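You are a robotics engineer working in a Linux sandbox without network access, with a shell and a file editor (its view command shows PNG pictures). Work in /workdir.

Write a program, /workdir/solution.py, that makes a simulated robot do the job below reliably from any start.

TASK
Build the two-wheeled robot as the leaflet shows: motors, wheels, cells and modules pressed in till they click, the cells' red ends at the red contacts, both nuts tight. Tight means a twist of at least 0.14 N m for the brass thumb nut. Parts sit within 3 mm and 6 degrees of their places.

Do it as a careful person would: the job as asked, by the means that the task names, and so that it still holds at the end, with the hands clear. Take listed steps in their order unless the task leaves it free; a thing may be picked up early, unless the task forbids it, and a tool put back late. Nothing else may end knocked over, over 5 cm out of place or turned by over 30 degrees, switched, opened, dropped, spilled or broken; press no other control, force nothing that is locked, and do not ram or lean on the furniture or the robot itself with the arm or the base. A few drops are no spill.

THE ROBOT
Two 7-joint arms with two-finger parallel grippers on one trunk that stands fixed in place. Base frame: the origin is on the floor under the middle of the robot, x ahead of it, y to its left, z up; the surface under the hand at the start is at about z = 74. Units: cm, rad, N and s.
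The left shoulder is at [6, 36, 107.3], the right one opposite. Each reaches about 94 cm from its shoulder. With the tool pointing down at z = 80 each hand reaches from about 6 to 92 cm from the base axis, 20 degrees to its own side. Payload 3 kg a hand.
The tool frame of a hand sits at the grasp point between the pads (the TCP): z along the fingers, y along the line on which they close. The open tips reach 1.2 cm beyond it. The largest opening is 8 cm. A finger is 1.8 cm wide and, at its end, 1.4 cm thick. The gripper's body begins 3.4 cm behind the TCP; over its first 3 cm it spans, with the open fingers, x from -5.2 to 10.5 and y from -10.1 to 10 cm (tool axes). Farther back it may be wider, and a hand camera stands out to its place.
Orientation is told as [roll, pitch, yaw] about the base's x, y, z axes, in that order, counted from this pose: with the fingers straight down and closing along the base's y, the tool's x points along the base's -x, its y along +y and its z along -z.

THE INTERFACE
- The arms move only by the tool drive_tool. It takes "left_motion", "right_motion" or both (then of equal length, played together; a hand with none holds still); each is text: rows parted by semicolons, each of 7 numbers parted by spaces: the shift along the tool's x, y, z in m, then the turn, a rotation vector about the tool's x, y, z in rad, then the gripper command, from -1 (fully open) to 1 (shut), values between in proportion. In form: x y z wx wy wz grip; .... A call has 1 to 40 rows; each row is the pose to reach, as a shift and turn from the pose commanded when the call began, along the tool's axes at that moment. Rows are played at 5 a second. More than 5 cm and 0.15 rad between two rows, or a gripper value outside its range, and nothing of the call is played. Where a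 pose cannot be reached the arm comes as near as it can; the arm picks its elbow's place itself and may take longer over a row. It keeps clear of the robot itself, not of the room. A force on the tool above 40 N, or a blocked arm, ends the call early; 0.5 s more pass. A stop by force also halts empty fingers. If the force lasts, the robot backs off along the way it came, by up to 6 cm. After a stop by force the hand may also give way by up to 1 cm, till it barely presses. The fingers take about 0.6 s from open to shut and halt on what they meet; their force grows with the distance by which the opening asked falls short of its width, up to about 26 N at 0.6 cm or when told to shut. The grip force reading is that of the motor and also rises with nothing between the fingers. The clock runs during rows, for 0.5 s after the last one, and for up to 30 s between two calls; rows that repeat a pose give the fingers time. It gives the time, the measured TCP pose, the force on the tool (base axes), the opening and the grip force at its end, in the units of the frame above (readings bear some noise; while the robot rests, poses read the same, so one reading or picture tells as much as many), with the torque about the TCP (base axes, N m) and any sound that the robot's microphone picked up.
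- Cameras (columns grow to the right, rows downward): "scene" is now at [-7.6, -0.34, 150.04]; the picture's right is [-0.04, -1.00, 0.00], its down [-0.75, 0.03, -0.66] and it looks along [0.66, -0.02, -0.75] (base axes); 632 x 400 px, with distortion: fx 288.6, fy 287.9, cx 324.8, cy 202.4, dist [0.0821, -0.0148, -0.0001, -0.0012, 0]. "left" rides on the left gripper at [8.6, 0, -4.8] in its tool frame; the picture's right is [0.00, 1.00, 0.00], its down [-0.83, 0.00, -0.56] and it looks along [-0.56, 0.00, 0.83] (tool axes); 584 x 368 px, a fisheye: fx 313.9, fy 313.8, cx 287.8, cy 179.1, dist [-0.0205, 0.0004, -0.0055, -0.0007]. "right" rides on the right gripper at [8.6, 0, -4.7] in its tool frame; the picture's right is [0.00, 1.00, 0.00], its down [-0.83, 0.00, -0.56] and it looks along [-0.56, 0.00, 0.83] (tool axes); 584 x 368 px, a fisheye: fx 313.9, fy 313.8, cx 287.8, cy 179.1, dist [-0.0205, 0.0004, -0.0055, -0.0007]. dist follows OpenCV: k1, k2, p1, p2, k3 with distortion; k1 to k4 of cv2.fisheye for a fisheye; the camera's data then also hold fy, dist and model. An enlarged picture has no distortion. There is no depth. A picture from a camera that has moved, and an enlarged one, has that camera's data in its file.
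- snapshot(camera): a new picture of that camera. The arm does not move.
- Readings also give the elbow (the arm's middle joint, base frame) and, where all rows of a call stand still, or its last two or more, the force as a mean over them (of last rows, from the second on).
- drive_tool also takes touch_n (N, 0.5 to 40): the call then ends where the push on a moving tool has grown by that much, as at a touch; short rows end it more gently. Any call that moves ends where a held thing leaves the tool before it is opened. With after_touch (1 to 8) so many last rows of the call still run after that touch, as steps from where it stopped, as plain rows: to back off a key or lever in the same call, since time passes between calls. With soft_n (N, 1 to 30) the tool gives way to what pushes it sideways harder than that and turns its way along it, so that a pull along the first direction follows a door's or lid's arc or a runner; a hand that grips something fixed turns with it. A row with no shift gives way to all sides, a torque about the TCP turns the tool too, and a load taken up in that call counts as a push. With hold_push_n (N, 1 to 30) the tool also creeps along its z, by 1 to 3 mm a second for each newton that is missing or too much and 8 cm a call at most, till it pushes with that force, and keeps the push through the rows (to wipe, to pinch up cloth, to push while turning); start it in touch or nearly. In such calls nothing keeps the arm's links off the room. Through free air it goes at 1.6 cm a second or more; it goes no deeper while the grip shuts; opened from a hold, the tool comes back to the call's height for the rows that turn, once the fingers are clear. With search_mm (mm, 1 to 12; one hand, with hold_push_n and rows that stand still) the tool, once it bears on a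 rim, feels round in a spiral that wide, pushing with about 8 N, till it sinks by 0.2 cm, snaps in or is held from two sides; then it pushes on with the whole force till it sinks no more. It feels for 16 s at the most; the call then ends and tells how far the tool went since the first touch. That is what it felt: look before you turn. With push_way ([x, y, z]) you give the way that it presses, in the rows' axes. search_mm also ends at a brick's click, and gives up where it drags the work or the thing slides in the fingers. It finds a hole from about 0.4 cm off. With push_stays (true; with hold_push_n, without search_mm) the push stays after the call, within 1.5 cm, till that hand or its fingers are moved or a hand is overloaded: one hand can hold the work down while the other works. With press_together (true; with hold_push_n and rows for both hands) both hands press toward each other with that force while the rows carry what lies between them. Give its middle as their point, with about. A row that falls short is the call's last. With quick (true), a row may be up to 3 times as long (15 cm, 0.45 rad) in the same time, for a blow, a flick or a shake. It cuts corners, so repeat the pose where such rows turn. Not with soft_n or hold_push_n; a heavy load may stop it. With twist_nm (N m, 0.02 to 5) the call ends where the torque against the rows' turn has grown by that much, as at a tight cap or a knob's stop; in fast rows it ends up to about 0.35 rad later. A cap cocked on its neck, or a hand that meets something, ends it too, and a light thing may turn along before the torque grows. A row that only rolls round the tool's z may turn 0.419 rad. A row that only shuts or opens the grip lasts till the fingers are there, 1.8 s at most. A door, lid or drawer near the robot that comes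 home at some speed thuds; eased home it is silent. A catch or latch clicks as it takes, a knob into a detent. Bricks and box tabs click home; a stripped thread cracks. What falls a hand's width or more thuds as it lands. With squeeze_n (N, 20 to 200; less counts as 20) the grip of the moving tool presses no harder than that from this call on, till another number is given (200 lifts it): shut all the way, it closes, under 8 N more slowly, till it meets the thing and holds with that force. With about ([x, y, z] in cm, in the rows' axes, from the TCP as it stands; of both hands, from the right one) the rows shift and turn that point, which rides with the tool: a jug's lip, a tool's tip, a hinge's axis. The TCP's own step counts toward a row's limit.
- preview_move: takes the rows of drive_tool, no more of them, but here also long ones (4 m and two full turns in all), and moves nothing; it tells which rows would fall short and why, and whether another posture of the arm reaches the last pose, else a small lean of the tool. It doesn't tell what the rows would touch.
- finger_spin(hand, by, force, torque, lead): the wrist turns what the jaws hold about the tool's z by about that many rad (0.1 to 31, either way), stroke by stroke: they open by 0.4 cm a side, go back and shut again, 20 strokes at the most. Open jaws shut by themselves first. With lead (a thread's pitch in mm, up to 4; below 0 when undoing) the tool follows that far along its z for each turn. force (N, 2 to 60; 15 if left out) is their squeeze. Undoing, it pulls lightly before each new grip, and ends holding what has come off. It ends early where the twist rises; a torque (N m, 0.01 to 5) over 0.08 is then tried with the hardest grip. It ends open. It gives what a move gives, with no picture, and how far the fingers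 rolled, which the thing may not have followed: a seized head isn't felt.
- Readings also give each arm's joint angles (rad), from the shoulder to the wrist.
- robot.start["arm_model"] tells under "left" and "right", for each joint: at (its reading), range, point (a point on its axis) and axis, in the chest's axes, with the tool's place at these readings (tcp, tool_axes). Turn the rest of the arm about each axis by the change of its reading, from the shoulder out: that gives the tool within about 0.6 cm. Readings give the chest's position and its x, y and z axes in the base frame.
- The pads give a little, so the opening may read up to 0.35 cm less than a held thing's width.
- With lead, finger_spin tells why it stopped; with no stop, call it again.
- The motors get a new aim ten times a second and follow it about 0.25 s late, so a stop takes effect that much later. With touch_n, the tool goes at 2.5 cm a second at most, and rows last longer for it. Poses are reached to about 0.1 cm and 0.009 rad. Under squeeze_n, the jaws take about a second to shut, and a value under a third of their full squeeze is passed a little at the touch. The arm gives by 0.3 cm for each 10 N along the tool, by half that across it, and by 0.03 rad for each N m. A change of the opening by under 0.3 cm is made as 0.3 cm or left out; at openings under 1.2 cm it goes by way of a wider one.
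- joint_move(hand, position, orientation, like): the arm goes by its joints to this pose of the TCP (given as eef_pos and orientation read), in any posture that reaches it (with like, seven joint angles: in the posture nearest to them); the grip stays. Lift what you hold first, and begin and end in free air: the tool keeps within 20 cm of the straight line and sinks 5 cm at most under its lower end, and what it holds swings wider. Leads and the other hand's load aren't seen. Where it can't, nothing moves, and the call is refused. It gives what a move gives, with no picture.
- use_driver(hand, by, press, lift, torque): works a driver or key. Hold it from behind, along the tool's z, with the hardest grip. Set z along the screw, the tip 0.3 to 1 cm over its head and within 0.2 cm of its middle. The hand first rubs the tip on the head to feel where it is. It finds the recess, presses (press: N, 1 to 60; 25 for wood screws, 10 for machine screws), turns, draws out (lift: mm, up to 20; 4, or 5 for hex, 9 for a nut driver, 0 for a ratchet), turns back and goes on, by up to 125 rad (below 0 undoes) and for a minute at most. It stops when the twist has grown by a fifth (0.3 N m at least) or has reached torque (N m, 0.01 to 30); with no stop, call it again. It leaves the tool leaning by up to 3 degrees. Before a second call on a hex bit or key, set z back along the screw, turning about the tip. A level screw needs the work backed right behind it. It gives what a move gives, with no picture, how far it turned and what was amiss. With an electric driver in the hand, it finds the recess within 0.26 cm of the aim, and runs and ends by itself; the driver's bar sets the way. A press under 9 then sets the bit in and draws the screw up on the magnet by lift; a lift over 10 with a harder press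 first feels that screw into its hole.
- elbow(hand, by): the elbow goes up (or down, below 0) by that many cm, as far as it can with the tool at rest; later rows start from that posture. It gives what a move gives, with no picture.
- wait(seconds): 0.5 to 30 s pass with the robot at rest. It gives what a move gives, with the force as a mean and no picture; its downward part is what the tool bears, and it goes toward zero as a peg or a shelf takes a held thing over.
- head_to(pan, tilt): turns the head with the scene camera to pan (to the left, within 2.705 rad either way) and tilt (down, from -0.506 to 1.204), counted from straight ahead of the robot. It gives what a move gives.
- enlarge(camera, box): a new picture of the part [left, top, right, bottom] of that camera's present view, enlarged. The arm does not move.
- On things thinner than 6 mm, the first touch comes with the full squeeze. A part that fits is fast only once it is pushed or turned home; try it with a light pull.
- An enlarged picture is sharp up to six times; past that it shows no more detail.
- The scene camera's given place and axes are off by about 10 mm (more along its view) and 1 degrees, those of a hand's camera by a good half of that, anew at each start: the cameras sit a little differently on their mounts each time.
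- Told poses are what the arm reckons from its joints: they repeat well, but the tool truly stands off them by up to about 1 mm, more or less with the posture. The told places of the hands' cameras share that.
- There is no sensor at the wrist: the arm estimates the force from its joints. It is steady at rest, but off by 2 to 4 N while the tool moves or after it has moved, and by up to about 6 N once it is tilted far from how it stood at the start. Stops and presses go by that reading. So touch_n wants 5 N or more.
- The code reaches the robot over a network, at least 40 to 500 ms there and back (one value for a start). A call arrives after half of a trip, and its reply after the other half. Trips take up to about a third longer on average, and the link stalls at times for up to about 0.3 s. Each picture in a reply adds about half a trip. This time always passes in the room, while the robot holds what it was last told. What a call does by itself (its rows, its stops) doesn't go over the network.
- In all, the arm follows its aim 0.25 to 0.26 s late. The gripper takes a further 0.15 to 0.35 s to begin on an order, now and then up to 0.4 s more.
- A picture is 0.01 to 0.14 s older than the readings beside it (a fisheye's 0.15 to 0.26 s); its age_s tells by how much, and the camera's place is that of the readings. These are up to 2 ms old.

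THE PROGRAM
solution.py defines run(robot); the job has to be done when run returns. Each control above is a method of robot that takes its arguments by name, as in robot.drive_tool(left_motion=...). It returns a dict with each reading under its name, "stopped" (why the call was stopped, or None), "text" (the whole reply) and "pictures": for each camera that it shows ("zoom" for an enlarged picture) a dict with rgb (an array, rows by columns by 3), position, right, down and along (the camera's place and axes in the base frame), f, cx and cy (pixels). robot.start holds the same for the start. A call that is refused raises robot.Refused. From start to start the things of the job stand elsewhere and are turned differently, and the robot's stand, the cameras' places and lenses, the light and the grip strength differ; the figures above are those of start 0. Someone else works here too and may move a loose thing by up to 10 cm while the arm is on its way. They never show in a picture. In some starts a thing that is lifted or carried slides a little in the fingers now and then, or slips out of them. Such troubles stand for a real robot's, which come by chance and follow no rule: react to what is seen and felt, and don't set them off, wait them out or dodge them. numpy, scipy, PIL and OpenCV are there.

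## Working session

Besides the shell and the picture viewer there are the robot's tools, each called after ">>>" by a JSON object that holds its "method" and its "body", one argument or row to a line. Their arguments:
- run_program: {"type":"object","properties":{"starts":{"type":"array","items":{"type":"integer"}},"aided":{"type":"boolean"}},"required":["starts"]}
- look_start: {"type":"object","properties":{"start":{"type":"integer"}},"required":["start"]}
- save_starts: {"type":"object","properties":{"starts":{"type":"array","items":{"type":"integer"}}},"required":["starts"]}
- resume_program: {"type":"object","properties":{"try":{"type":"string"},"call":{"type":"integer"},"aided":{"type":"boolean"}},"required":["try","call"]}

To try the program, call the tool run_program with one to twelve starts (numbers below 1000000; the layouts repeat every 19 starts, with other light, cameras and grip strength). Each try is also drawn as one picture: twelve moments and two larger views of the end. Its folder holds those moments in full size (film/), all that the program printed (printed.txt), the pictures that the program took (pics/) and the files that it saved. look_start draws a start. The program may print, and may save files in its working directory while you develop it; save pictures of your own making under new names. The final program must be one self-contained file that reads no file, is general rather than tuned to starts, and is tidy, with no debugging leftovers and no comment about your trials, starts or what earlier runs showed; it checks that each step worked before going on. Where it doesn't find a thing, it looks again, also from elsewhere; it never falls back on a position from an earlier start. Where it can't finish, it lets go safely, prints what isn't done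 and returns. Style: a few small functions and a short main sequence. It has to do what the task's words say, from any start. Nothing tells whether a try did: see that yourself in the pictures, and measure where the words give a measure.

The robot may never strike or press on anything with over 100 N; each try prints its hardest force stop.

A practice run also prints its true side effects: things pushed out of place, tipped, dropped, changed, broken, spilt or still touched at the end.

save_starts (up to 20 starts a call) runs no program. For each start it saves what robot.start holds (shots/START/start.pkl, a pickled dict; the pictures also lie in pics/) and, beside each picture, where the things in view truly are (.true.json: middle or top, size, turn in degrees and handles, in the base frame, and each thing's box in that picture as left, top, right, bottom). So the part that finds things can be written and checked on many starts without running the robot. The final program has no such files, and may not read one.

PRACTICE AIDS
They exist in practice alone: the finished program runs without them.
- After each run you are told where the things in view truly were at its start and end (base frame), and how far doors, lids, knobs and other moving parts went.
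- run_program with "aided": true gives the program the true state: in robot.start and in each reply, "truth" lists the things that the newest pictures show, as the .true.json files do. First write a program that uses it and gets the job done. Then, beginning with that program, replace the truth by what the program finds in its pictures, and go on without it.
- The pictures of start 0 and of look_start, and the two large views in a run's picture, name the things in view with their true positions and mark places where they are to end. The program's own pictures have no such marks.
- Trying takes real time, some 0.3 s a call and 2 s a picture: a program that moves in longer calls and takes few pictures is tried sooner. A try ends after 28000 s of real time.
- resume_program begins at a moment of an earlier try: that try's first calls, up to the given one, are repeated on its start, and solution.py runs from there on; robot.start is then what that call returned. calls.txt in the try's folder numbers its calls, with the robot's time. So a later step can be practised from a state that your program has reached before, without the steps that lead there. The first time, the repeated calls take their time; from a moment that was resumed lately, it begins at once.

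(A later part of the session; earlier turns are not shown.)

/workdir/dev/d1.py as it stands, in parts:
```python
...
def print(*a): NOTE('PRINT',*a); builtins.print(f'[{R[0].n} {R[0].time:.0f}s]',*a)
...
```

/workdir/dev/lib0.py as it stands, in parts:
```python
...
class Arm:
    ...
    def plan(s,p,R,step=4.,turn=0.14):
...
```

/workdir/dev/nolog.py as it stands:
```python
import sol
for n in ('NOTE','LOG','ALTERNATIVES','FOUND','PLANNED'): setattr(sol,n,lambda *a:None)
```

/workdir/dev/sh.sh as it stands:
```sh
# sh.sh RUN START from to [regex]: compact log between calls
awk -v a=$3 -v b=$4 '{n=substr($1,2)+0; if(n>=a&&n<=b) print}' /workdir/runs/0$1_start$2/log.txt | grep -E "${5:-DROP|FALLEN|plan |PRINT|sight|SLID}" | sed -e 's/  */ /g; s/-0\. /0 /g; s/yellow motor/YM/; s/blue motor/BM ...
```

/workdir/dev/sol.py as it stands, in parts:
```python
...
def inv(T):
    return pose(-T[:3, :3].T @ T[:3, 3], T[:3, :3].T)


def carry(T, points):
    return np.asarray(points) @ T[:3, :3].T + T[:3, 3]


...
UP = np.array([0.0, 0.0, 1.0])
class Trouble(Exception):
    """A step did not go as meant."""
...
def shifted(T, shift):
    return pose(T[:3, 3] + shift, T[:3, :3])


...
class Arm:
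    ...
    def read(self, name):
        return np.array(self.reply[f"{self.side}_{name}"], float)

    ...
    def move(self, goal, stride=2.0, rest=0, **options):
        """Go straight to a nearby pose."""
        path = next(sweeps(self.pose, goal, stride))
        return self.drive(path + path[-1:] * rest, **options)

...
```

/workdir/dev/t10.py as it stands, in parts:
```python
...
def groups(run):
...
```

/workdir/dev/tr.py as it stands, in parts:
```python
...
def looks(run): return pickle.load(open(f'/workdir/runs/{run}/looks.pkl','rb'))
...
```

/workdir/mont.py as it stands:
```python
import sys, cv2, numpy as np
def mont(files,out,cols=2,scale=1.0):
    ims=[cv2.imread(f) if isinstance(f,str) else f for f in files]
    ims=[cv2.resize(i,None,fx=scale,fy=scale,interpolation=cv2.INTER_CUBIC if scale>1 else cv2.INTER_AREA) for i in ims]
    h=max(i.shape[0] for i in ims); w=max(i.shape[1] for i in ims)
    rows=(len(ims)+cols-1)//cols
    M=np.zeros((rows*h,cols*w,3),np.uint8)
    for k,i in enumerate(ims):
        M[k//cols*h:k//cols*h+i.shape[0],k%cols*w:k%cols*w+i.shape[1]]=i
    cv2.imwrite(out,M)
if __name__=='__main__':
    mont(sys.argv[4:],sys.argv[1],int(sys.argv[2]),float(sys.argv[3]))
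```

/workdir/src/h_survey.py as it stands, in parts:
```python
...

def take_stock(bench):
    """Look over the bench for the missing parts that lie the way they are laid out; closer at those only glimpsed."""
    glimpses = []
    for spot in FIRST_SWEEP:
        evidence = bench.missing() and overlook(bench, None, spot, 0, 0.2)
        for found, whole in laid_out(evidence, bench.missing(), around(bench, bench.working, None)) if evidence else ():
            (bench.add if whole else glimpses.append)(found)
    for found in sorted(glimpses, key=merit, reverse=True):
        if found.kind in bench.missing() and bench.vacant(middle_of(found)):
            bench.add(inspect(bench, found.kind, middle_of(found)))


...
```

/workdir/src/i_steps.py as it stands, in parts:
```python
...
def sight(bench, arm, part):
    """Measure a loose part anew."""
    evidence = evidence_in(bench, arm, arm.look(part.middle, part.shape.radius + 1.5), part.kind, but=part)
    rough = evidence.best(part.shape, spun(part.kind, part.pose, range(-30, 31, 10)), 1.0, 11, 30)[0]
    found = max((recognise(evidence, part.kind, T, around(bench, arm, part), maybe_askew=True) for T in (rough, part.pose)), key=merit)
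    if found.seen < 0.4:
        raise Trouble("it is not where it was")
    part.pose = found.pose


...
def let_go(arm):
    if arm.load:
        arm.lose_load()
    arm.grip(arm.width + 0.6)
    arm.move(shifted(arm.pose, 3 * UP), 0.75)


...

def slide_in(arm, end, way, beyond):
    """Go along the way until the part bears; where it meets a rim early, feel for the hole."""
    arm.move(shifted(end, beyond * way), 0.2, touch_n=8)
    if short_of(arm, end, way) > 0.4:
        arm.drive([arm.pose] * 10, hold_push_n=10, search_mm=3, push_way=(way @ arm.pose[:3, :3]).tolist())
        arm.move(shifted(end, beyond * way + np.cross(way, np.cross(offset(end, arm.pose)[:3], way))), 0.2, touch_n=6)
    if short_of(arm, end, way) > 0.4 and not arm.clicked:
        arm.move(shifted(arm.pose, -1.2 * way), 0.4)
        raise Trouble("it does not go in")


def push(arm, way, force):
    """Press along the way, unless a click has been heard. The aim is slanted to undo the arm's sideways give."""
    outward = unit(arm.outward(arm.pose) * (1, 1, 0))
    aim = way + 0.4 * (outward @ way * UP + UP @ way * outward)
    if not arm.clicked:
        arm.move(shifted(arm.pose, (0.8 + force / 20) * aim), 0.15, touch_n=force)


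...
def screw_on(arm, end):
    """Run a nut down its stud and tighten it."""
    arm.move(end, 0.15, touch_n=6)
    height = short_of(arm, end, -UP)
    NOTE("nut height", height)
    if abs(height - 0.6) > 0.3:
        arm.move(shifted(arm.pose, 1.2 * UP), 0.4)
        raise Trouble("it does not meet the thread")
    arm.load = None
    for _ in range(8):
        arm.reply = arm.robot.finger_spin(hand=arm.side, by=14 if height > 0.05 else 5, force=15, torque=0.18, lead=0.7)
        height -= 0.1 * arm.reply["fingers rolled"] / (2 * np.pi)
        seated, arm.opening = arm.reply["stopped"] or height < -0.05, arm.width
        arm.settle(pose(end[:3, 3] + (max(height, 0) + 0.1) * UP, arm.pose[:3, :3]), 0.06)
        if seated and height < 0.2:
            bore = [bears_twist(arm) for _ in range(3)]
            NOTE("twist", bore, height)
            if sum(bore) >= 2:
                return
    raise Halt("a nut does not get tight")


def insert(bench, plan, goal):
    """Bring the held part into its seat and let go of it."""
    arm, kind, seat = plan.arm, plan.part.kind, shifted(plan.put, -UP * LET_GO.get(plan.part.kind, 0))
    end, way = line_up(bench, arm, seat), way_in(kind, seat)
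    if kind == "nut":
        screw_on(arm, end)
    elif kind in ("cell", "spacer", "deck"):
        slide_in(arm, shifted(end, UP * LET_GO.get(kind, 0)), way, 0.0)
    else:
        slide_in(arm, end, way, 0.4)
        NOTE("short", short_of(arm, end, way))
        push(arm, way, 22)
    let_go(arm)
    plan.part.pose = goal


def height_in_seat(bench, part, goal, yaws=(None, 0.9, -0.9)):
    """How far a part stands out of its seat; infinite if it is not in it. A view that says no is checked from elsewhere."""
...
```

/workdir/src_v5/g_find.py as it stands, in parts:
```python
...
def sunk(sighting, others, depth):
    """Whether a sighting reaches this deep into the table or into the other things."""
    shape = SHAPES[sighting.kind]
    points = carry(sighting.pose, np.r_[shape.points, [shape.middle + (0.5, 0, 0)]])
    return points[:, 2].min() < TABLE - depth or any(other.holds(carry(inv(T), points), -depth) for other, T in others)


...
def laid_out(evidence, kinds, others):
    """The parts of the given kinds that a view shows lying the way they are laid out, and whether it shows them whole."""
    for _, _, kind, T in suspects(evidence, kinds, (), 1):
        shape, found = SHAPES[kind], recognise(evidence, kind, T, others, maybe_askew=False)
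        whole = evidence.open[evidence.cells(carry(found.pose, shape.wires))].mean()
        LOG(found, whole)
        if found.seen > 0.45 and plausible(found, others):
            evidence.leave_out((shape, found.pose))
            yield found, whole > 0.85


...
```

View /workdir/v/a.png

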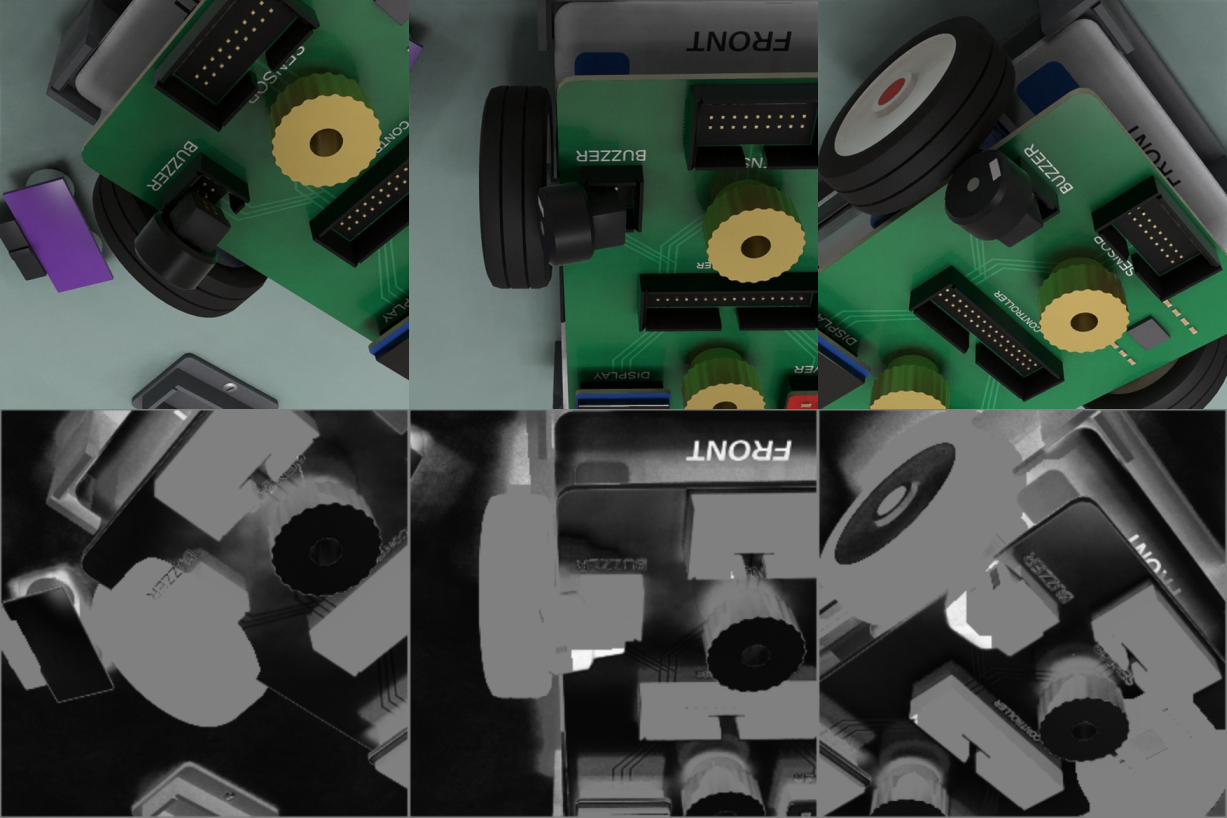

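```bash
cd /workdir; grep -n -i -E "force|blocked" runs/029_start105/log.txt | grep -v "'force'" | cut -c1-420 | head; echo; for s in 105 110 113 104 106 109 62 65; do echo == $s; bash dev/sh.sh 29 $s 0 2000 'FALLEN|PRINT|SLID' 150; done
```

```text
80:[185 472s]       {} pos [52.64, 18.45, 75.77] F [-0.7, -0.5, -0.2] w 1.74 | stopped in row 1 (left hand): the force on the tool passed its limit at 40 N (the readings are from after the stop); the commanded pose is now the measured one | 

== 105
[54] FALLEN BM [-2.49 -7.24 -1.99] up [-0.01 0 1. ] yaw 168 seen 0.70 q 1.77 truth [-2.58 -7.96 -2.02] tilt 0 yaw 78.0
[77] PRINT BM: it is not where it was
[87] FALLEN BM [-10.15 -12.19 -1.98] up [-0.01 0.01 1. ] yaw 170 seen 0.69 q 2.10 truth [-10.17 -12.87 -2.02] tilt 0 yaw 80.0
[113] PRINT wheel: it is not where it was
[131] FALLEN buzzer [19.84 -9.81 -2.16] up [0. 0 1.] yaw 71 seen 0.73 q 2.82 truth [19.82 -9.85 -2.22] tilt 0 yaw -19.0
[211] meas cell [0.04 0 0.72 0 -0.25 0.18] seen 0.60 sup 550
[261] meas cell [0.04 0.03 0.68 -0.19 -1.02 -0.38] seen 0.65 sup 446
== 110
[85] PRINT BM: it is not where it was
[95] FALLEN BM [-22.7 -12.14 -2.03] up [-0.02 0.01 1. ] yaw 42 seen 0.69 q 2.39 truth [-23.25 -11.59 -1.95] tilt 0 yaw -48.0
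[194] meas cell [0.06 -0.01 0.7 0.46 8.99 -0.28] seen 0.59 sup 509
[220] meas cell [-0.08 0.06 1.63 0.29 0.32 -0.67] seen 0.56 sup 404
[223] meas cell [0.05 -0.03 0.63 -0.29 -0.08 -0.49] seen 0.59 sup 581
== 113
[154] meas cell [0.07 -0.04 0.7 -0.13 -0.11 -0.23] seen 0.59 sup 511
[206] meas cell [0.03 0.01 0.69 0.15 0.93 -0.06] seen 0.64 sup 596
[489] FALLEN sensor [-19.04 -9.91 -2.32] up [1. -0.01 0.01] yaw -43 seen 0.75 q 4.09 truth [-18.93 -9.97 -2.28] tilt 90 yaw -180.0
[504] PRINT sensor: it is not where it was
[515] FALLEN sensor [-19.59 -6.99 -2.33] up [1. -0.01 0.01] yaw -41 seen 0.75 q 4.10 truth [-19.52 -7.07 -2.28] tilt 90 yaw -180.0
== 104
[206] meas cell [0.08 0. 0.69 0.03 -1.27 0.16] seen 0.55 sup 462
[256] meas cell [0 0 0.68 0.56 -6.17 0.21] seen 0.56 sup 508
[319] PRINT deck: it slipped out of the fingers
[329] FALLEN deck [8.5 -26.2 -1.48] up [0. 0. 1.] yaw -1 seen 0.61 q 2.96 truth [8.51 -26.1 -1.41] tilt 0 yaw -91.0
== 106
[125] PRINT wheel: it slipped out of the fingers
[135] FALLEN wheel [4.95 14.95 -0.13] up [0.92 -0.01 0.39] yaw -178 seen 0.59 q 1.41 truth [5.17 15.01 -0.12] tilt 90 yaw 90.0
[183] meas cell [0.12 -0.02 0.73 0.09 -8.97 -0.18] seen 0.58 sup 478
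[200] PRINT cell: it slipped out of the fingers
[210] FALLEN cell [-19.21 16.24 -2.2 ] up [-0.3 0 0.95] yaw 95 seen 0.78 q 2.56 truth [-19.03 16.19 -2.22] tilt 50 yaw 6.0
[235] meas cell [0.07 -0.03 0.69 0.26 7.17 0.21] seen 0.58 sup 541
== 109
[161] meas cell [-0.03 -0.02 0.76 -0.21 0.81 0.17] seen 0.60 sup 568
[191] PRINT cell: it slipped out of the fingers
[201] FALLEN cell [-27.22 -6.23 -2.21] up [0.14 0 0.99] yaw 89 seen 0.78 q 2.56 truth [-27.26 -6.14 -2.2 ] tilt 58 yaw -1.0
[223] meas cell [0.04 -0.03 0.67 0.35 -0.32 0.06] seen 0.60 sup 551
[523] FALLEN sensor [-20.97 -5.93 -2.37] up [1. 0. -0.] yaw 52 seen 0.77 q 4.13 truth [-21.06 -5.85 -2.3 ] tilt 90 yaw 90.0
[545] FALLEN sensor [-21.05 -6.23 -1.69] up [0. 0. 1.] yaw -90 seen 0.66 q 1.47 truth [-21.06 -6.15 -1.7 ] tilt 0 yaw -180.0
== 62
[167] meas cell [-0.02 -0.01 0.7 0.2 -3.71 -0.41] seen 0.59 sup 500
[203] meas cell [-0.07 0.03 0.7 -0.05 -4.33 -0.29] seen 0.61 sup 550
[499] PRINT controller: it slipped out of the fingers
[511] FALLEN controller [-23.15 -17.73 -2.47] up [0.01 0. 1. ] yaw -29 seen 0.72 q 2.60 truth [-23.08 -17.77 -2.5 ] tilt 0 yaw -119.0
== 65
[178] meas cell [0.01 -0.01 0.64 0.06 2.17 -0.03] seen 0.62 sup 523
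[210] meas cell [0.02 0.08 0.67 0.45 -4.28 0.36] seen 0.63 sup 582
[268] meas spacer [0.12 -0.32 -0.23 -2.96 -0.89 0.25] seen 0.55 sup 276
[358] PRINT nut: it slipped out of the fingers
[368] FALLEN nut [-20.49 -3.7 -2.31] up [0.02 0 1. ] yaw -119 seen 0.67 q 3.94 truth [-20.47 -3.64 -2.37] tilt 0 yaw 146.0
[516] PRINT sensor: it slipped out of the fingers
[526] FALLEN sensor [-16.18 1.93 -2.3 ] up [1. 0. 0.] yaw -82 seen 0.70 q 4.09 truth [-16.18 1.96 -2.37] tilt 90 yaw -106.0
```

```bash
cd /workdir; bash dev/sh.sh 29 105 105 212 '.' 210 | grep -v -E "cand|alt"; echo; bash dev/sh.sh 29 113 470 520 '.' 200 | grep -v -E "cand|alt"; echo;  bash dev/sh.sh 29 110 205 230 '.' 200 | grep -v -E "cand|alt"
```

```text
[108] {'touch_n': 8} pos [59.23, -9.38, 79.43] F [-0.6, 0.0, 2.8] w 1.84 | touch8 | 
[108] short 0.10918479510766099
[109] {'touch_n': 22} pos [59.21, -9.45, 79.29] F [-0.1, 0.3, 2.9] w 1.84 | touch11 | heard: snap
[111] STEP 2 wheel at call 111
[111] plan buzzer [-5.68 -7.14 -2.13] [0. 0. 1.] gc 0.0 right cost 5.8 relay w 1.8 leans 10 10
[113] sight buzzer [0. 0. 0. 0. 0. 0.] 0.11
[113] PRINT wheel: it is not where it was
[131] FALLEN buzzer [19.84 -9.81 -2.16] up [0. 0 1.] yaw 71 seen 0.73 q 2.82 truth [19.82 -9.85 -2.22] tilt 0 yaw -19.0
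[131] plan wheel [5.06 -14.97 -0.03] [0 0. 1.] gc 0.0 right cost 2.3 direct w 5.39 leans 10 10
[133] sight wheel [0.05 0.03 -0.1 0.43 0 0.62] 0.65
[142] meas wheel [-0.04 -0.02 0.01 -0.02 0. 0.05] seen 0.68 sup 782
[148] meas wheel [-0.01 0.01 0.04 -0.01 0. 0.05] seen 0.72 sup 844
[153] {'touch_n': 8} pos [57.48, -11.73, 78.78] F [-3.1, -1.3, 1.6] w 5.31 | touch10 | 
[153] short 0.022454957062044482
[154] {'touch_n': 22} pos [57.54, -11.56, 78.8] F [-2.8, -2.2, 1.6] w 5.31 | touch10 | heard: snap
[156] STEP 3 wheel at call 156
[156] plan wheel [5.05 14.95 -0.02] [0. 0. 1.] gc 0.0 left cost 1.9 direct w 5.39 leans 0 0
[158] joint_move {'hand': 'right', 'position': [52, -48, 102], 'orientation': [0, 0, 0]} pos [52.0, -47.97, 101.98] F [-2.5, 0.5, 1.9] w 5.91 | | 
[160] sight wheel [0.06 0.05 -0.14 -0.33 0.01 -0.46] 0.68
[170] meas wheel [0.09 0. 0.05 0.02 0. -0.03] seen 0.67 sup 786
[172] meas wheel [0. 0.01 -0.03 0.02 0. -0.02] seen 0.70 sup 857
[177] {'touch_n': 8} pos [57.49, -0.19, 78.8] F [-0.3, 2.2, -0.1] w 5.31 | touch9 | 
[177] short -0.03531573846009372
[178] {'touch_n': 22} pos [57.46, -0.34, 78.82] F [-1.4, 3.3, 0.1] w 5.31 | touch9 | heard: snap
[180] STEP 4 cell at call 180
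[180] plan cell [-8.73 24.54 -1.84] [0 0 1.] gc 1.0 left cost 4.4 relay w 1.82 leans 0 0
[182] sight cell [0.05 0 -0.01 0.17 -0.01 0.22] 0.68
[185] {} pos [52.64, 18.45, 75.77] F [-0.7, -0.5, -0.2] w 1.74 | stopped in row 1 (left hand): the force on the tool passed its limit at 40 N (the readings are from after the stop); the commanded pose is now th
[188] meas cell [0.01 -0.02 -0.11 0 -0.12 -0.04] seen 0.68 sup 597
[190] {'touch_n': 6} pos [41.28, 3.95, 75.55] F [1.5, 0.3, 0.3] w 1.74 | touch5 | 
[192] plan cell [-20. 10. -2.12] [0. 0. 1.] gc 0.1 left cost -0.1 direct w 6.5 leans 0 0
[194] sight cell [-0.03 0. -0.09 -0.01 -0.01 -0.24] 0.78
[200] meas cell [0.01 0.02 0.01 -0.03 0. 0.01] seen 0.64 sup 583
[203] meas cell [0.01 -0.02 0 -0.04 0 -0.03] seen 0.61 sup 551
[208] {'touch_n': 8} pos [64.66, -6.09, 80.17] F [0.6, -0.7, 3.2] w 6.4 | | 
[211] meas cell [0.04 0 0.72 0 -0.25 0.18] seen 0.60 sup 550
[211] check cell [0 0.01 0.7 0.02 -0.4 0.12] 0.6 False

[477] meas sensor [0.03 0.04 -0.01 -0.04 0.05 0.03] seen 0.71 sup 748
[479] {'touch_n': 6} pos [42.36, -0.81, 76.0] F [-1.5, -0.3, 1.5] w 4.4 | touch5 | 
[489] FALLEN sensor [-19.04 -9.91 -2.32] up [1. -0.01 0.01] yaw -43 seen 0.75 q 4.09 truth [-18.93 -9.97 -2.28] tilt 90 yaw -180.0
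[489] plan sensor [-19.04 -9.91 -2.32] [1. -0.01 0.01] gc 4.0 left cost 19.9 relay w 4.5 leans 30 60
[492] sight sensor [0 -0.08 -0.01 -0.22 -0.06 -0.37] 0.72
[498] meas sensor [0.14 -0.04 0.1 -2.21 0.09 -0.82] seen 0.64 sup 815
[500] {'touch_n': 6} pos [42.41, -2.47, 76.93] F [2.0, 0.3, 1.6] w 4.4 | | 
[502] plan sensor [-19. -10. -1.07] [-0.01 -0.01 1. ] gc 0.6 left cost 0.8 direct w 4.5 leans 1 0
[504] sight sensor [0. 0. 0. 0. 0. 0.] 0.05
[504] PRINT sensor: it is not where it was
[515] FALLEN sensor [-19.59 -6.99 -2.33] up [1. -0.01 0.01] yaw -41 seen 0.75 q 4.10 truth [-19.52 -7.07 -2.28] tilt 90 yaw -180.0
[515] plan sensor [-19.59 -6.99 -2.33] [1. -0.01 0.01] gc 0.6 right cost 12.8 relay w 4.5 leans 30 60
[517] sight sensor [-0.01 -0.01 0 -0.21 -0.09 -0.33] 0.71

[209] meas cell [0.06 -0.08 0.07 0.06 0. 0.05] seen 0.62 sup 447
[215] meas cell [-0.01 0.03 -0.01 0. 0 -0.05] seen 0.56 sup 515
[217] {'touch_n': 8} pos [72.63, -10.95, 79.89] F [-0.2, -0.4, 4.0] w 6.44 | | 
[219] {} pos [72.66, -10.98, 81.08] F [0.7, -1.3, 0.7] w 6.98 | stopped in row 2 (right hand): the held thing left the tool; the commanded pose is now the measured one | 
[220] meas cell [-0.08 0.06 1.63 0.29 0.32 -0.67] seen 0.56 sup 404
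[220] check cell [0.01 -0.02 1.64 0.38 0.51 -0.63] 0.56 False
[223] meas cell [0.05 -0.03 0.63 -0.29 -0.08 -0.49] seen 0.59 sup 581
[223] check cell [0.06 -0.05 0.6 -0.16 -0.01 -0.44] 0.59 False
[230] {'touch_n': 8} pos [73.03, -11.11, 80.64] F [1.2, -0.5, 0.7] w 0.0 | touch6 | 
```

```bash
cd /workdir/dev; cat > t23.py <<'E'
from tr import *
import glob,re,collections
TNAME={'yellow motor':'yellow','blue motor':'blue','wheel':'wheel','cell':'cell','spacer':'spacer','deck':'deck','nut':'nut','screen':'screen','driver':'driver m','buzzer':'buzzer','sensor':'sensor','controller':'controller'}
good=collections.defaultdict(list); bad=[]
for d in sorted(glob.glob('/workdir/runs/02[679]_start*')):
    run=d.split('/')[-1]
    try: D=looks(run)
    except Exception: continue
    byc={L['call']:L for L in D['looks']}
    for l in open(d+'/log.txt'):
        m=re.match(r'\[(\d+) \S+\s+cand (.+?) \[(.*?)\] up \S+ seen (\S+) q (\S+) whole (\S+)',l)
        if not m: continue
        n,kind,at,seen,q,whole=m.groups(); at=np.array(at.split(),float); seen,q,whole=map(float,(seen,q,whole))
        if seen<=0.45 or q<0.2: continue
        L=byc[int(n)]; ds=[np.linalg.norm(carry(inv(L['frame']),t['centre'])-at) for t in L['truth'] if TNAME[kind] in t['name']]
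        if ds and min(ds)<1.2: good[kind].append((seen,q,whole))
        else: bad.append((run,n,kind,at,seen,q,whole))
np.set_printoptions(precision=2)
for k,v in good.items():
    v=np.array(v); v=v[v[:,2]>0.85]; print(k,len(v),'seen',np.percentile(v[:,0],[0,5,20,50]),'q',np.percentile(v[:,1],[0,5,20,50]))
for b in bad: print(*b)
E
python t23.py 2>&1 | cut -c1-200
```

```text
nut 181 seen [0.55 0.57 0.7  0.75] q [2.73 2.79 3.11 3.72]
wheel 84 seen [0.55 0.74 0.77 0.78] q [0.3  0.47 0.56 0.61]
spacer 86 seen [0.65 0.7  0.74 0.76] q [0.89 1.23 1.38 1.62]
yellow motor 31 seen [0.66 0.67 0.69 0.71] q [1.68 1.73 1.87 2.12]
cell 86 seen [0.69 0.7  0.75 0.77] q [2.06 2.25 2.39 2.47]
blue motor 39 seen [0.69 0.69 0.7  0.73] q [1.62 1.7  1.89 2.19]
controller 95 seen [0.71 0.74 0.76 0.77] q [1.73 1.8  1.91 2.2 ]
screen 92 seen [0.57 0.64 0.66 0.69] q [2.33 2.36 2.83 3.31]
buzzer 77 seen [0.74 0.75 0.76 0.77] q [2.32 2.39 2.45 2.59]
driver 92 seen [0.57 0.62 0.63 0.68] q [1.67 1.7  1.72 1.82]
deck 89 seen [0.57 0.6  0.6  0.63] q [2.87 2.91 3.36 3.5 ]
sensor 95 seen [0.66 0.71 0.75 0.77] q [3.19 3.46 3.71 3.83]
026_start1 37 blue motor [-11.8   13.4   -1.93] 0.79 0.33 0.22
026_start1 301 sensor [-2.72 16.   -2.33] 0.79 4.02 1.0
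026_start1 301 cell [-4.12 24.49 -1.84] 0.77 1.59 0.65
026_start1 301 nut [12.06  9.78 -2.24] 0.78 3.78 1.0
026_start1 301 wheel [ 5.02 14.96 -0.04] 0.8 0.62 1.0
026_start1 301 buzzer [16.43 -3.5  -2.13] 0.78 2.64 1.0
026_start1 301 spacer [14.73  1.31 -1.63] 0.76 1.99 1.0
026_start1 301 nut [ 0.12 27.05 -2.24] 0.72 0.75 0.32
026_start1 303 cell [-4.14 24.47 -1.85] 0.74 2.5 1.0
026_start1 303 nut [ 0.15 27.03 -2.24] 0.64 2.93 1.0
026_start1 305 spacer [-18.62  24.13  -1.63] 0.8 1.65 1.0
026_start1 307 cell [-21.56  12.84  -2.13] 0.82 2.56 1.0
026_start1 310 screen [-18.62 -11.41  -2.42] 0.77 3.92 1.0
026_start1 312 controller [ -1.05 -40.22  -2.4 ] 0.76 1.84 0.97
026_start1 312 driver [ -9.9  -31.36  -2.06] 0.63 1.87 1.0
026_start1 314 deck [  9.12 -25.78  -1.41] 0.63 3.53 1.0
026_start1 316 wheel [  5.02 -14.92  -0.05] 0.79 0.45 1.0
026_start1 325 sensor [-2.72 16.03 -2.33] 0.79 4.02 1.0
026_start1 325 cell [-4.13 24.53 -1.84] 0.78 1.61 0.65
026_start1 325 nut [12.08  9.81 -2.24] 0.77 3.79 1.0
026_start1 325 wheel [ 5.04 14.99 -0.04] 0.8 0.64 1.0
026_start1 325 buzzer [16.45 -3.47 -2.13] 0.75 2.65 1.0
026_start1 325 spacer [14.74  1.33 -1.63] 0.76 1.99 1.0
026_start1 325 nut [ 0.13 27.09 -2.24] 0.72 0.77 0.32
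026_start1 327 cell [-4.14 24.46 -1.85] 0.74 2.51 1.0
026_start1 327 nut [ 0.15 27.03 -2.24] 0.65 2.93 1.0
026_start1 329 spacer [-18.62  24.13  -1.63] 0.8 1.63 1.0
026_start1 331 cell [-21.58  12.84  -2.13] 0.82 2.6 1.0
026_start1 334 screen [-18.65 -11.29  -2.42] 0.77 3.87 1.0
026_start1 336 controller [ -1.06 -40.21  -2.4 ] 0.76 1.85 0.97
026_start1 336 driver [ -9.91 -31.37  -2.06] 0.63 1.98 1.0
026_start1 338 deck [  9.12 -25.76  -1.43] 0.63 3.57 1.0
026_start1 340 wheel [  5.05 -14.95  -0.04] 0.78 0.53 1.0
026_start1 372 sensor [-2.73 16.02 -2.33] 0.79 4.05 1.0
026_start1 372 cell [-4.14 24.52 -1.84] 0.77 1.6 0.65
026_start1 372 nut [12.08  9.79 -2.24] 0.79 3.8 1.0
026_start1 372 wheel [ 5.02 14.97 -0.03] 0.78 0.62 1.0
026_start1 372 buzzer [16.45 -3.49 -2.13] 0.77 2.61 1.0
026_start1 372 spacer [14.74  1.31 -1.63] 0.76 1.96 1.0
026_start1 372 nut [ 0.12 27.08 -2.24] 0.76 0.84 0.35
026_start1 374 cell [-4.15 24.5  -1.85] 0.77 2.5 1.0
026_start1 374 nut [ 0.14 27.06 -2.24] 0.64 2.92 1.0
026_start1 376 spacer [-18.61  24.1   -1.63] 0.79 1.66 1.0
026_start1 378 cell [-21.56  12.83  -2.13] 0.82 2.6 1.0
026_start1 381 screen [-18.65 -11.31  -2.42] 0.77 3.95 1.0
026_start1 383 controller [ -1.17 -40.18  -2.4 ] 0.76 1.82 0.98
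026_start1 383 driver [ -9.96 -31.38  -2.06] 0.66 1.96 1.0
026_start1 385 deck [  9.08 -25.85  -1.4 ] 0.64 3.57 1.0
026_start1 387 wheel [  5.08 -14.93  -0.05] 0.78 0.46 1.0
026_start1 396 sensor [-2.72 16.02 -2.33] 0.8 4.01 1.0
026_start1 396 cell [-4.13 24.51 -1.84] 0.79 1.61 0.65
026_start1 396 nut [12.07  9.81 -2.24] 0.79 3.79 1.0
026_start1 396 wheel [ 5.02 14.98 -0.04] 0.79 0.63 1.0
026_start1 396 buzzer [16.45 -3.47 -2.13] 0.78 2.64 1.0
026_start1 396 spacer [14.73  1.34 -1.63] 0.76 2.01 1.0
026_start1 396 nut [ 0.12 27.07 -2.24] 0.77 0.8 0.35
026_start1 398 cell [-4.15 24.48 -1.85] 0.76 2.51 1.0
026_start1 398 nut [ 0.14 27.05 -2.24] 0.64 2.95 1.0
026_start1 400 spacer [-18.63  24.11  -1.63] 0.8 1.69 1.0
026_start1 402 cell [-21.57  12.84  -2.13] 0.82 2.54 1.0
026_start1 405 screen [-18.63 -11.32  -2.42] 0.77 3.93 1.0
026_start1 407 controller [ -1.01 -40.21  -2.4 ] 0.76 1.86 0.98
026_start1 407 driver [ -9.86 -31.36  -2.06] 0.64 1.88 1.0
026_start1 409 deck [  9.1  -25.79  -1.41] 0.64 3.57 1.0
026_start1 411 wheel [  5.06 -14.91  -0.04] 0.79 0.46 1.0
026_start1 424 sensor [-2.72 15.99 -2.33] 0.79 4.04 1.0
026_start1 424 cell [-4.12 24.49 -1.84] 0.78 1.61 0.65
026_start1 424 nut [12.06  9.78 -2.24] 0.79 3.78 1.0
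026_start1 424 wheel [ 5.02 14.95 -0.04] 0.8 0.6 1.0
026_start1 424 buzzer [16.44 -3.51 -2.13] 0.78 2.63 1.0
026_start1 424 spacer [14.73  1.3  -1.63] 0.76 1.96 1.0
026_start1 424 nut [ 0.13 27.05 -2.24] 0.73 0.81 0.35
026_start1 426 cell [-4.15 24.48 -1.85] 0.76 2.5 1.0
026_start1 426 nut [ 0.13 27.06 -2.24] 0.62 2.92 1.0
026_start1 428 spacer [-18.6   24.1   -1.63] 0.8 1.61 1.0
026_start1 430 cell [-21.58  12.83  -2.13] 0.82 2.57 1.0
026_start1 433 screen [-18.67 -11.31  -2.42] 0.78 3.92 1.0
026_start1 435 controller [ -1.05 -40.23  -2.4 ] 0.77 1.83 1.0
026_start1 435 driver [ -9.87 -31.38  -2.06] 0.64 1.93 1.0
026_start1 437 deck [  9.11 -25.8   -1.43] 0.63 3.56 1.0
026_start1 439 wheel [  5.05 -14.94  -0.04] 0.78 0.5 1.0
026_start1 448 sensor [-2.74 16.04 -2.33] 0.8 4.03 1.0
026_start1 448 cell [-4.15 24.53 -1.84] 0.76 1.62 0.65
026_start1 448 nut [12.04  9.83 -2.24] 0.79 3.78 1.0
026_start1 448 wheel [ 5.01 15.   -0.04] 0.78 0.61 1.0
026_start1 448 buzzer [16.41 -3.44 -2.13] 0.78 2.64 1.0
026_start1 448 spacer [14.7   1.37 -1.63] 0.76 1.93 1.0
026_start1 448 nut [ 0.1  27.1  -2.24] 0.72 0.84 0.36
026_start1 450 cell [-4.16 24.47 -1.85] 0.75 2.5 1.0
026_start1 450 nut [ 0.13 27.04 -2.24] 0.61 2.93 1.0
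026_start1 452 spacer [-18.63  24.09  -1.63] 0.78 1.63 1.0
026_start1 454 cell [-21.56  12.83  -2.13] 0.82 2.55 1.0
026_start1 457 screen [-18.62 -11.3   -2.42] 0.78 3.92 1.0
026_start1 459 controller [ -1.07 -40.22  -2.4 ] 0.76 1.85 0.98
026_start1 459 driver [ -9.89 -31.38  -2.06] 0.65 1.96 1.0
026_start1 461 deck [  9.1  -25.77  -1.46] 0.63 3.58 1.0
026_start1 463 wheel [  5.05 -15.01  -0.04] 0.79 0.5 1.0
026_start1 494 sensor [-2.69 16.03 -2.33] 0.79 4.02 1.0
026_start1 494 cell [-4.1  24.52 -1.84] 0.76 1.66 0.66
026_start1 494 nut [12.11  9.8  -2.24] 0.79 3.79 1.0
026_start1 494 wheel [ 5.07 14.98 -0.04] 0.78 0.64 1.0
026_start1 494 buzzer [16.48 -3.48 -2.13] 0.78 2.6 1.0
026_start1 494 spacer [14.78  1.33 -1.63] 0.75 1.95 1.0
026_start1 494 nut [ 0.15 27.1  -2.24] 0.71 0.92 0.36
026_start1 496 cell [-4.16 24.47 -1.85] 0.75 2.52 1.0
026_start1 496 nut [ 0.13 27.04 -2.24] 0.67 2.92 1.0
026_start1 498 spacer [-18.62  24.1   -1.63] 0.81 1.65 1.0
026_start1 500 cell [-21.57  12.84  -2.13] 0.82 2.56 1.0
026_start1 503 screen [-18.58 -11.31  -2.42] 0.76 3.94 1.0
026_start1 505 controller [ -1.09 -40.19  -2.4 ] 0.77 1.83 0.98
026_start1 505 driver [ -9.92 -31.37  -2.06] 0.64 1.84 1.0
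026_start1 507 deck [  9.1  -25.78  -1.4 ] 0.64 3.54 1.0
026_start1 509 wheel [  5.09 -14.96  -0.04] 0.79 0.51 1.0
026_start1 518 sensor [-2.68 16.02 -2.33] 0.79 4.02 1.0
026_start1 518 cell [-4.09 24.52 -1.84] 0.79 1.6 0.65
026_start1 518 nut [12.11  9.8  -2.24] 0.78 3.76 1.0
026_start1 518 wheel [ 5.07 14.98 -0.04] 0.78 0.67 1.0
026_start1 518 buzzer [16.48 -3.46 -2.13] 0.77 2.62 1.0
026_start1 518 spacer [14.78  1.33 -1.63] 0.75 1.98 1.0
026_start1 518 nut [ 0.16 27.08 -2.24] 0.72 0.73 0.32
026_start1 520 cell [-4.14 24.49 -1.85] 0.76 2.49 1.0
026_start1 520 nut [ 0.15 27.05 -2.24] 0.63 2.9 1.0
026_start1 522 spacer [-18.59  24.13  -1.63] 0.81 1.66 1.0
026_start1 524 cell [-21.55  12.83  -2.12] 0.83 2.59 1.0
026_start1 527 screen [-18.65 -11.31  -2.42] 0.76 3.9 1.0
026_start1 529 controller [ -1.06 -40.23  -2.4 ] 0.76 1.85 0.98
026_start1 529 driver [ -9.9  -31.38  -2.06] 0.65 1.9 1.0
026_start1 531 deck [  9.09 -25.8   -1.43] 0.63 3.55 1.0
026_start1 533 wheel [  5.03 -14.95  -0.04] 0.78 0.49 1.0
026_start1 543 sensor [-2.72 16.   -2.33] 0.8 4.04 1.0
026_start1 543 cell [-4.12 24.49 -1.84] 0.77 1.61 0.65
026_start1 543 nut [12.06  9.78 -2.24] 0.79 3.76 1.0
026_start1 543 wheel [ 5.02 14.95 -0.04] 0.79 0.57 1.0
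026_start1 543 buzzer [16.43 -3.5  -2.13] 0.77 2.57 1.0
026_start1 543 spacer [14.72  1.32 -1.63] 0.76 1.97 1.0
026_start1 543 nut [ 0.12 27.05 -2.24] 0.78 0.9 0.36
026_start1 545 cell [-4.15 24.46 -1.85] 0.76 2.51 1.0
026_start1 545 nut [ 0.14 27.03 -2.24] 0.66 2.96 1.0
026_start1 547 spacer [-18.6   24.14  -1.63] 0.79 1.66 1.0
026_start1 549 cell [-21.58  12.84  -2.13] 0.83 2.59 1.0
026_start1 552 screen [-18.64 -11.3   -2.42] 0.78 3.93 1.0
026_start1 554 controller [ -1.15 -40.24  -2.4 ] 0.77 1.82 1.0
026_start1 554 driver [ -9.99 -31.38  -2.06] 0.65 1.96 1.0
026_start1 556 deck [  9.08 -25.8   -1.42] 0.63 3.55 1.0
026_start1 558 wheel [  5.07 -14.94  -0.04] 0.78 0.44 1.0
026_start10 39 buzzer [-18.27  -6.54  -2.13] 0.55 0.36 0.29
026_start10 126 buzzer [-18.    -6.44  -2.13] 0.52 0.46 0.34
026_start10 396 buzzer [-18.7   -6.69  -2.13] 0.6 0.25 0.09
026_start10 700 spacer [-18.59  -5.56  -1.63] 0.46 0.9 0.64
026_start10 790 buzzer [-5.34  5.19 -2.13] 0.63 0.38 1.0
026_start10 790 buzzer [-18.24  -6.54  -2.13] 0.56 0.46 0.31
026_start10 856 buzzer [-5.12  5.35 -2.13] 0.59 0.41 1.0
026_start10 886 buzzer [-5.18  5.2  -2.13] 0.55 0.39 1.0
026_start10 936 buzzer [-18.    -6.49  -2.13] 0.54 0.45 0.37
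026_start10 936 buzzer [-5.32  5.28 -2.13] 0.52 0.47 1.0
026_start10 939 screen [-8.63  1.78 -2.43] 0.54 0.22 1.0
026_start10 1124 sensor [-17.9   -8.43  -2.32] 0.75 0.25 0.08
026_start10 1124 buzzer [-5.23  5.23 -2.13] 0.6 0.38 1.0
026_start10 1188 buzzer [-17.91  -6.45  -2.13] 0.57 0.42 0.33
026_start11 37 yellow motor [-7.47 11.33 -1.93] 0.79 0.37 0.07
026_start13 688 spacer [19.6  -7.46 -1.63] 0.48 0.36 0.21
026_start13 699 buzzer [  3.5  -30.04  -2.13] 0.47 0.65 0.41
026_start13 799 buzzer [  3.59 -29.84  -2.13] 0.48 0.6 0.46
026_start13 949 buzzer [  3.55 -29.96  -2.13] 0.46 0.63 0.37
026_start13 1082 buzzer [  3.59 -30.01  -2.13] 0.51 0.57 0.4
026_start13 1126 buzzer [  3.59 -29.88  -2.13] 0.47 0.6 0.46
026_start13 1285 buzzer [  3.59 -30.02  -2.13] 0.49 0.58 0.46
026_start13 1392 buzzer [  3.5  -29.68  -2.13] 0.46 0.59 0.46
026_start13 1440 buzzer [  3.57 -29.97  -2.13] 0.48 0.56 0.46
027_start39 37 blue motor [-11.98  13.26  -1.93] 0.67 0.45 0.29
027_start49 37 yellow motor [-7.11 11.45 -1.93] 0.7 0.24 0.06
027_start51 42 screen [-17.99 -29.04  -2.42] 0.58 0.34 0.33
027_start53 39 screen [-8.63 -1.76 -2.43] 0.53 0.29 1.0
027_start54 39 yellow motor [-16.57  -9.05  -1.93] 0.78 0.41 0.24
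027_start55 39 buzzer [-10.23  -8.16  -2.13] 0.55 0.63 0.54
029_start104 44 buzzer [  2.77 -29.05  -2.13] 0.46 0.56 0.5
029_start104 44 buzzer [  2.82 -22.63  -2.13] 0.51 0.48 0.46
029_start105 39 buzzer [-5.68 -7.14 -2.13] 0.47 0.91 0.89
029_start107 44 screen [  2.17 -25.66  -2.43] 0.51 0.29 0.7
029_start107 44 screen [  2.62 -30.03  -2.43] 0.47 0.25 0.58
029_start107 825 buzzer [-5.28  5.29 -2.13] 0.69 0.7 1.0
029_start107 828 buzzer [-5.36 -5.41 -2.13] 0.5 0.51 1.0
029_start107 841 buzzer [-5.31  5.3  -2.13] 0.57 0.81 1.0
029_start107 844 buzzer [-5.33 -5.38 -2.13] 0.57 0.52 1.0
029_start107 978 buzzer [-5.28  5.46 -2.13] 0.61 0.74 1.0
029_start108 42 sensor [  3.34 -24.47  -2.32] 0.47 0.26 0.37
029_start111 39 controller [-16.67  -8.15  -2.4 ] 0.53 0.59 0.28
029_start112 39 buzzer [-9.92 -8.43 -2.13] 0.56 0.41 0.23
029_start113 37 buzzer [-16.73  14.74  -2.13] 0.63 0.29 0.2
```

```bash
cd /workdir; python - <<'E'
def sub(p,*pairs):
    s=open(p).read()
    for a,b in pairs:
        assert s.count(a)==1,(p,a)
        s=s.replace(a,b)
    open(p,'w').write(s)
sub('src/g_find.py',
('and whether it shows them whole."""','and whether it leaves no doubt of them."""'),
('yield found, whole > 0.85','yield found, whole > 0.85 and found.score > min(shape.radius ** 2, 4)'))
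sub('src/h_survey.py',
('''def take_stock(bench):
    """Look over the bench for the missing parts that lie the way they are laid out; closer at those only glimpsed."""''',
'''def take_stock(bench, doubtful=None):
    """Look over the bench for the missing parts that lie the way they are laid out; closer at glimpses and at a doubtful kind."""'''),
('for found, whole in laid_out','for found, sure in laid_out'),
('(bench.add if whole else glimpses.append)(found)','(bench.add if sure and found.kind != doubtful else glimpses.append)(found)'),
('''    take_stock(bench)
    for part in known:''','''    take_stock(bench, doubtful=kind)
    for part in known:'''))
sub('src/i_steps.py',
('    if found.seen < 0.4:\n','    if found.seen < 0.4 or sunk(found, (), 0.45):\n'),
('''def slide_in(arm, end, way, beyond):''','''def back_out(arm, way, reason):
    arm.move(shifted(arm.pose, -1.3 * way), 0.4)
    raise Trouble(reason)


def slide_in(arm, end, way, beyond):'''),
('''        arm.move(shifted(arm.pose, -1.2 * way), 0.4)
        raise Trouble("it does not go in")
''','''        back_out(arm, way, "it does not go in")
'''),
('''        arm.move(shifted(arm.pose, 1.2 * UP), 0.4)
        raise Trouble("it does not meet the thread")
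''','''        back_out(arm, -UP, "it does not meet the thread")
'''),
('''        push(arm, way, 22)
    let_go(arm)''','''        push(arm, way, 22)
        if not arm.clicked and height_in_seat(bench, plan.part, goal, (None,)) > 0.9:
            back_out(arm, way, "it has missed its seat")
    let_go(arm)'''))
E
python build.py d1; for r in "29 110" "26 1" "27 50" "27 52"; do set -- $r; grep -A8 -E "\] short" runs/0$1_start$2/log.txt | grep -B2 -A5 -E "touch_n.: 22.*touch[0-9]+ \| $" | cut -c1-150 | head -9; echo; done
```

```text
1894 lines
[68 144s] short 0.10474316306333264
[69 148s]       {'touch_n': 22} pos [64.04, -7.52, 79.36] F [0.2, -0.1, 3.5] w 1.83 | touch14 | 
[72 150s]      meas yellow motor [-0.03  0.03  0.09 -0.04  0.07 -0.05] seen 0.67 sup 514 work [-0.06  0.01  0.03 -0.  ] 
[72 150s] check yellow motor [ 0.03  0.02  0.06 -0.03  0.06 -0.05] 0.67 False
[79 160s]       {'touch_n': 8} pos [64.21, -7.69, 80.62] F [0.5, -2.3, 6.2] w 0.0 |  | 
[80 163s]       {'touch_n': 22} pos [64.17, -7.66, 80.53] F [0.7, 0.9, 2.4] w 0.0 | touch13 | heard: snap
[82 166s] STEP 1 blue motor at call 82

--
[184 368s] short -0.0007005321841200285
[185 371s]       {'touch_n': 22} pos [59.22, -4.31, 79.57] F [-1.5, 0.8, 3.1] w 1.82 | touch12 | 
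[188 374s]      meas blue motor [-0.01  0.05  0.03 -0.02 -0.16  0.04] seen 0.52 sup 401 work [-0.05  0.08  0.02  0.  ] 
[188 374s] check blue motor [ 0.04 -0.03  0.   -0.03 -0.2   0.04] 0.52 False
[194 382s]       {'touch_n': 8} pos [59.28, -4.44, 80.56] F [0.2, -0.9, 1.1] w 0.0 | touch6 | 
[195 385s]       {'touch_n': 22} pos [59.2, -4.42, 80.51] F [0.9, 1.6, 4.6] w 0.0 | touch11 | 
[196 389s]       {'touch_n': 34} pos [59.31, -4.43, 80.54] F [-0.9, 1.9, 5.4] w 0.0 | touch16 | 
[199 392s]      meas blue motor [-0.04  0.07  0.04 -0.01 -0.08  0.06] seen 0.60 sup 586 work [-0.04  0.06  0.02  0.02] 

[473 1191s]       {'touch_n': 8} pos [68.82, -2.88, 81.82] F [0.5, -0.4, -0.5] w 2.3 | touch8 | 
[473 1191s] short 0.15791216436906907
[474 1194s]       {'touch_n': 22} pos [68.76, -2.96, 81.83] F [-0.7, -0.5, 2.2] w 2.3 | touch12 | 
[477 1197s]      meas driver [-0.01 -0.02  0.09  0.04  0.04 -0.3 ] seen 0.56 sup 531 work [-0.06 -0.03 -0.   -0.56] 
[477 1197s] check driver [ 0.02  0.04  0.1   0.04 -0.04  0.26] 0.56 False
[484 1210s]       {'touch_n': 8} pos [68.82, -2.92, 83.47] F [0.1, -0.3, 0.1] w 0.0 | touch6 | 
[485 1213s]       {'touch_n': 22} pos [68.67, -2.98, 83.33] F [-0.1, -1.1, 1.4] w 0.0 | touch12 | heard: snap
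[487 1216s] STEP 13 buzzer at call 487

--
[455 1073s] short 0.06451331744357702
[456 1076s]       {'touch_n': 22} pos [68.74, 6.92, 81.58] F [-1.3, -0.3, 2.1] w 2.28 | touch13 | 
[459 1079s]      meas driver [-0.12 -0.06  0.06  0.03 -0.03 -0.01] seen 0.55 sup 506 work [-0.12 -0.03 -0.09 -0.38] 
[459 1079s] check driver [-0.02 -0.01  0.15 -0.04 -0.05  0.37] 0.55 False
[466 1091s]       {'touch_n': 8} pos [68.93, 7.0, 83.48] F [-1.9, -0.1, 0.1] w 0.0 | touch5 | 
[467 1094s]       {'touch_n': 22} pos [68.83, 6.91, 83.37] F [-3.7, -1.7, 2.1] w 0.0 | touch13 | heard: snap
[469 1097s] STEP 13 buzzer at call 469
```

```bash
cd /workdir/dev; cat t14.py; cat slips.py | head -30
```

```text
# Monte Carlo: can a part that lies anywhere on the table near the work be taken?
from tr import *
def state(rng):
    s=rng.integers(19); k=rng.integers(16); b=bench_of(s)
    for kind,goal in STEPS[:k]: q=b.loose(kind)[0]; q.pose=goal; q.placed=True
    kind,goal=STEPS[k]; part=b.loose(kind)[0]; relief=b.relief(but=part)
    while True:
        R=restings(kind); T=R[rng.integers(len(R))]; T=pose((rng.uniform(-18,20),rng.uniform(-18,18),0),(0,0,rng.uniform(0,6.3)))@T
        if relief.room(carry(T,part.shape.wires)*(1,1,0)+(0,0,TABLE+0.1),0.1)>0: break
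    part.pose=T
    for o in b.loose(kind)[1:]: b.parts.remove(o)
    return s,k,b,part,goal
if __name__=='__main__':
    bad=[]; t=time.time()
    for i in range(int(sys.argv[1]),int(sys.argv[2])):
        s,k,b,part,goal=state(np.random.default_rng(i)); relief=b.relief(but=part)
        takes=ways_to_take(relief,same_poses(part.kind,part.pose),grasps(part.kind))
        if not any(best_reached(a,p) for g,p in takes[:40] for a in b.arms):
            p=plan_for(b,part.kind,goal); bad.append(p is None)
            print(i,k,part.kind,part.middle.round(1),part.pose[2,:3].round(1),round(np.degrees(yaw_of(part.pose))),len(takes),p and round(p.cost),flush=True)
    print(len(bad),sum(bad),f'{time.time()-t:.0f}s')
import glob,re,pickle,numpy as np,sys
for d in sorted(glob.glob('/workdir/runs/0*_start*')):
    try: L=open(d+'/log.txt').read().split('\n')
    except: continue
    if int(d.split('/')[-1][:3])<int(sys.argv[1]): continue
    calls={int(l.split()[0]):(float(l.split()[1]),l.split()[3]) for l in open(d+'/calls.txt') if l[0].isdigit()}
    for i,l in enumerate(L):
        if 'left the tool' in l:
            n=int(l[1:].split()[0]); pos=np.array(eval(re.search(r'pos (\[[^]]*\])',l).group(1))); row=re.search(r'row (\d+)',l).group(1)
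            s=[x for x in L[:i] if ' sight ' in x][-1]; p=[x for x in L[:i] if ' plan ' in x][-1]; ns=int(s[1:].split()[0])
            S=pickle.load(open(d+'/st_0.pkl','rb')); C=S['arms'][0]['frame'][:3,3]
            at=np.array([float(v) for v in re.search(r'plan [a-z ]*\[([^]]*)\]',p).group(1).split()])
            print(d[-11:],re.search(r'plan ([a-z ]*)',p).group(1),'row',row,'from',at.round(0),'to',(pos-C).round(1),'calls',[round(calls[k][0]-calls[k-1][0],1) for k in range(max(ns+1,n-3),n+1) if k in calls and k-1 in calls])
```

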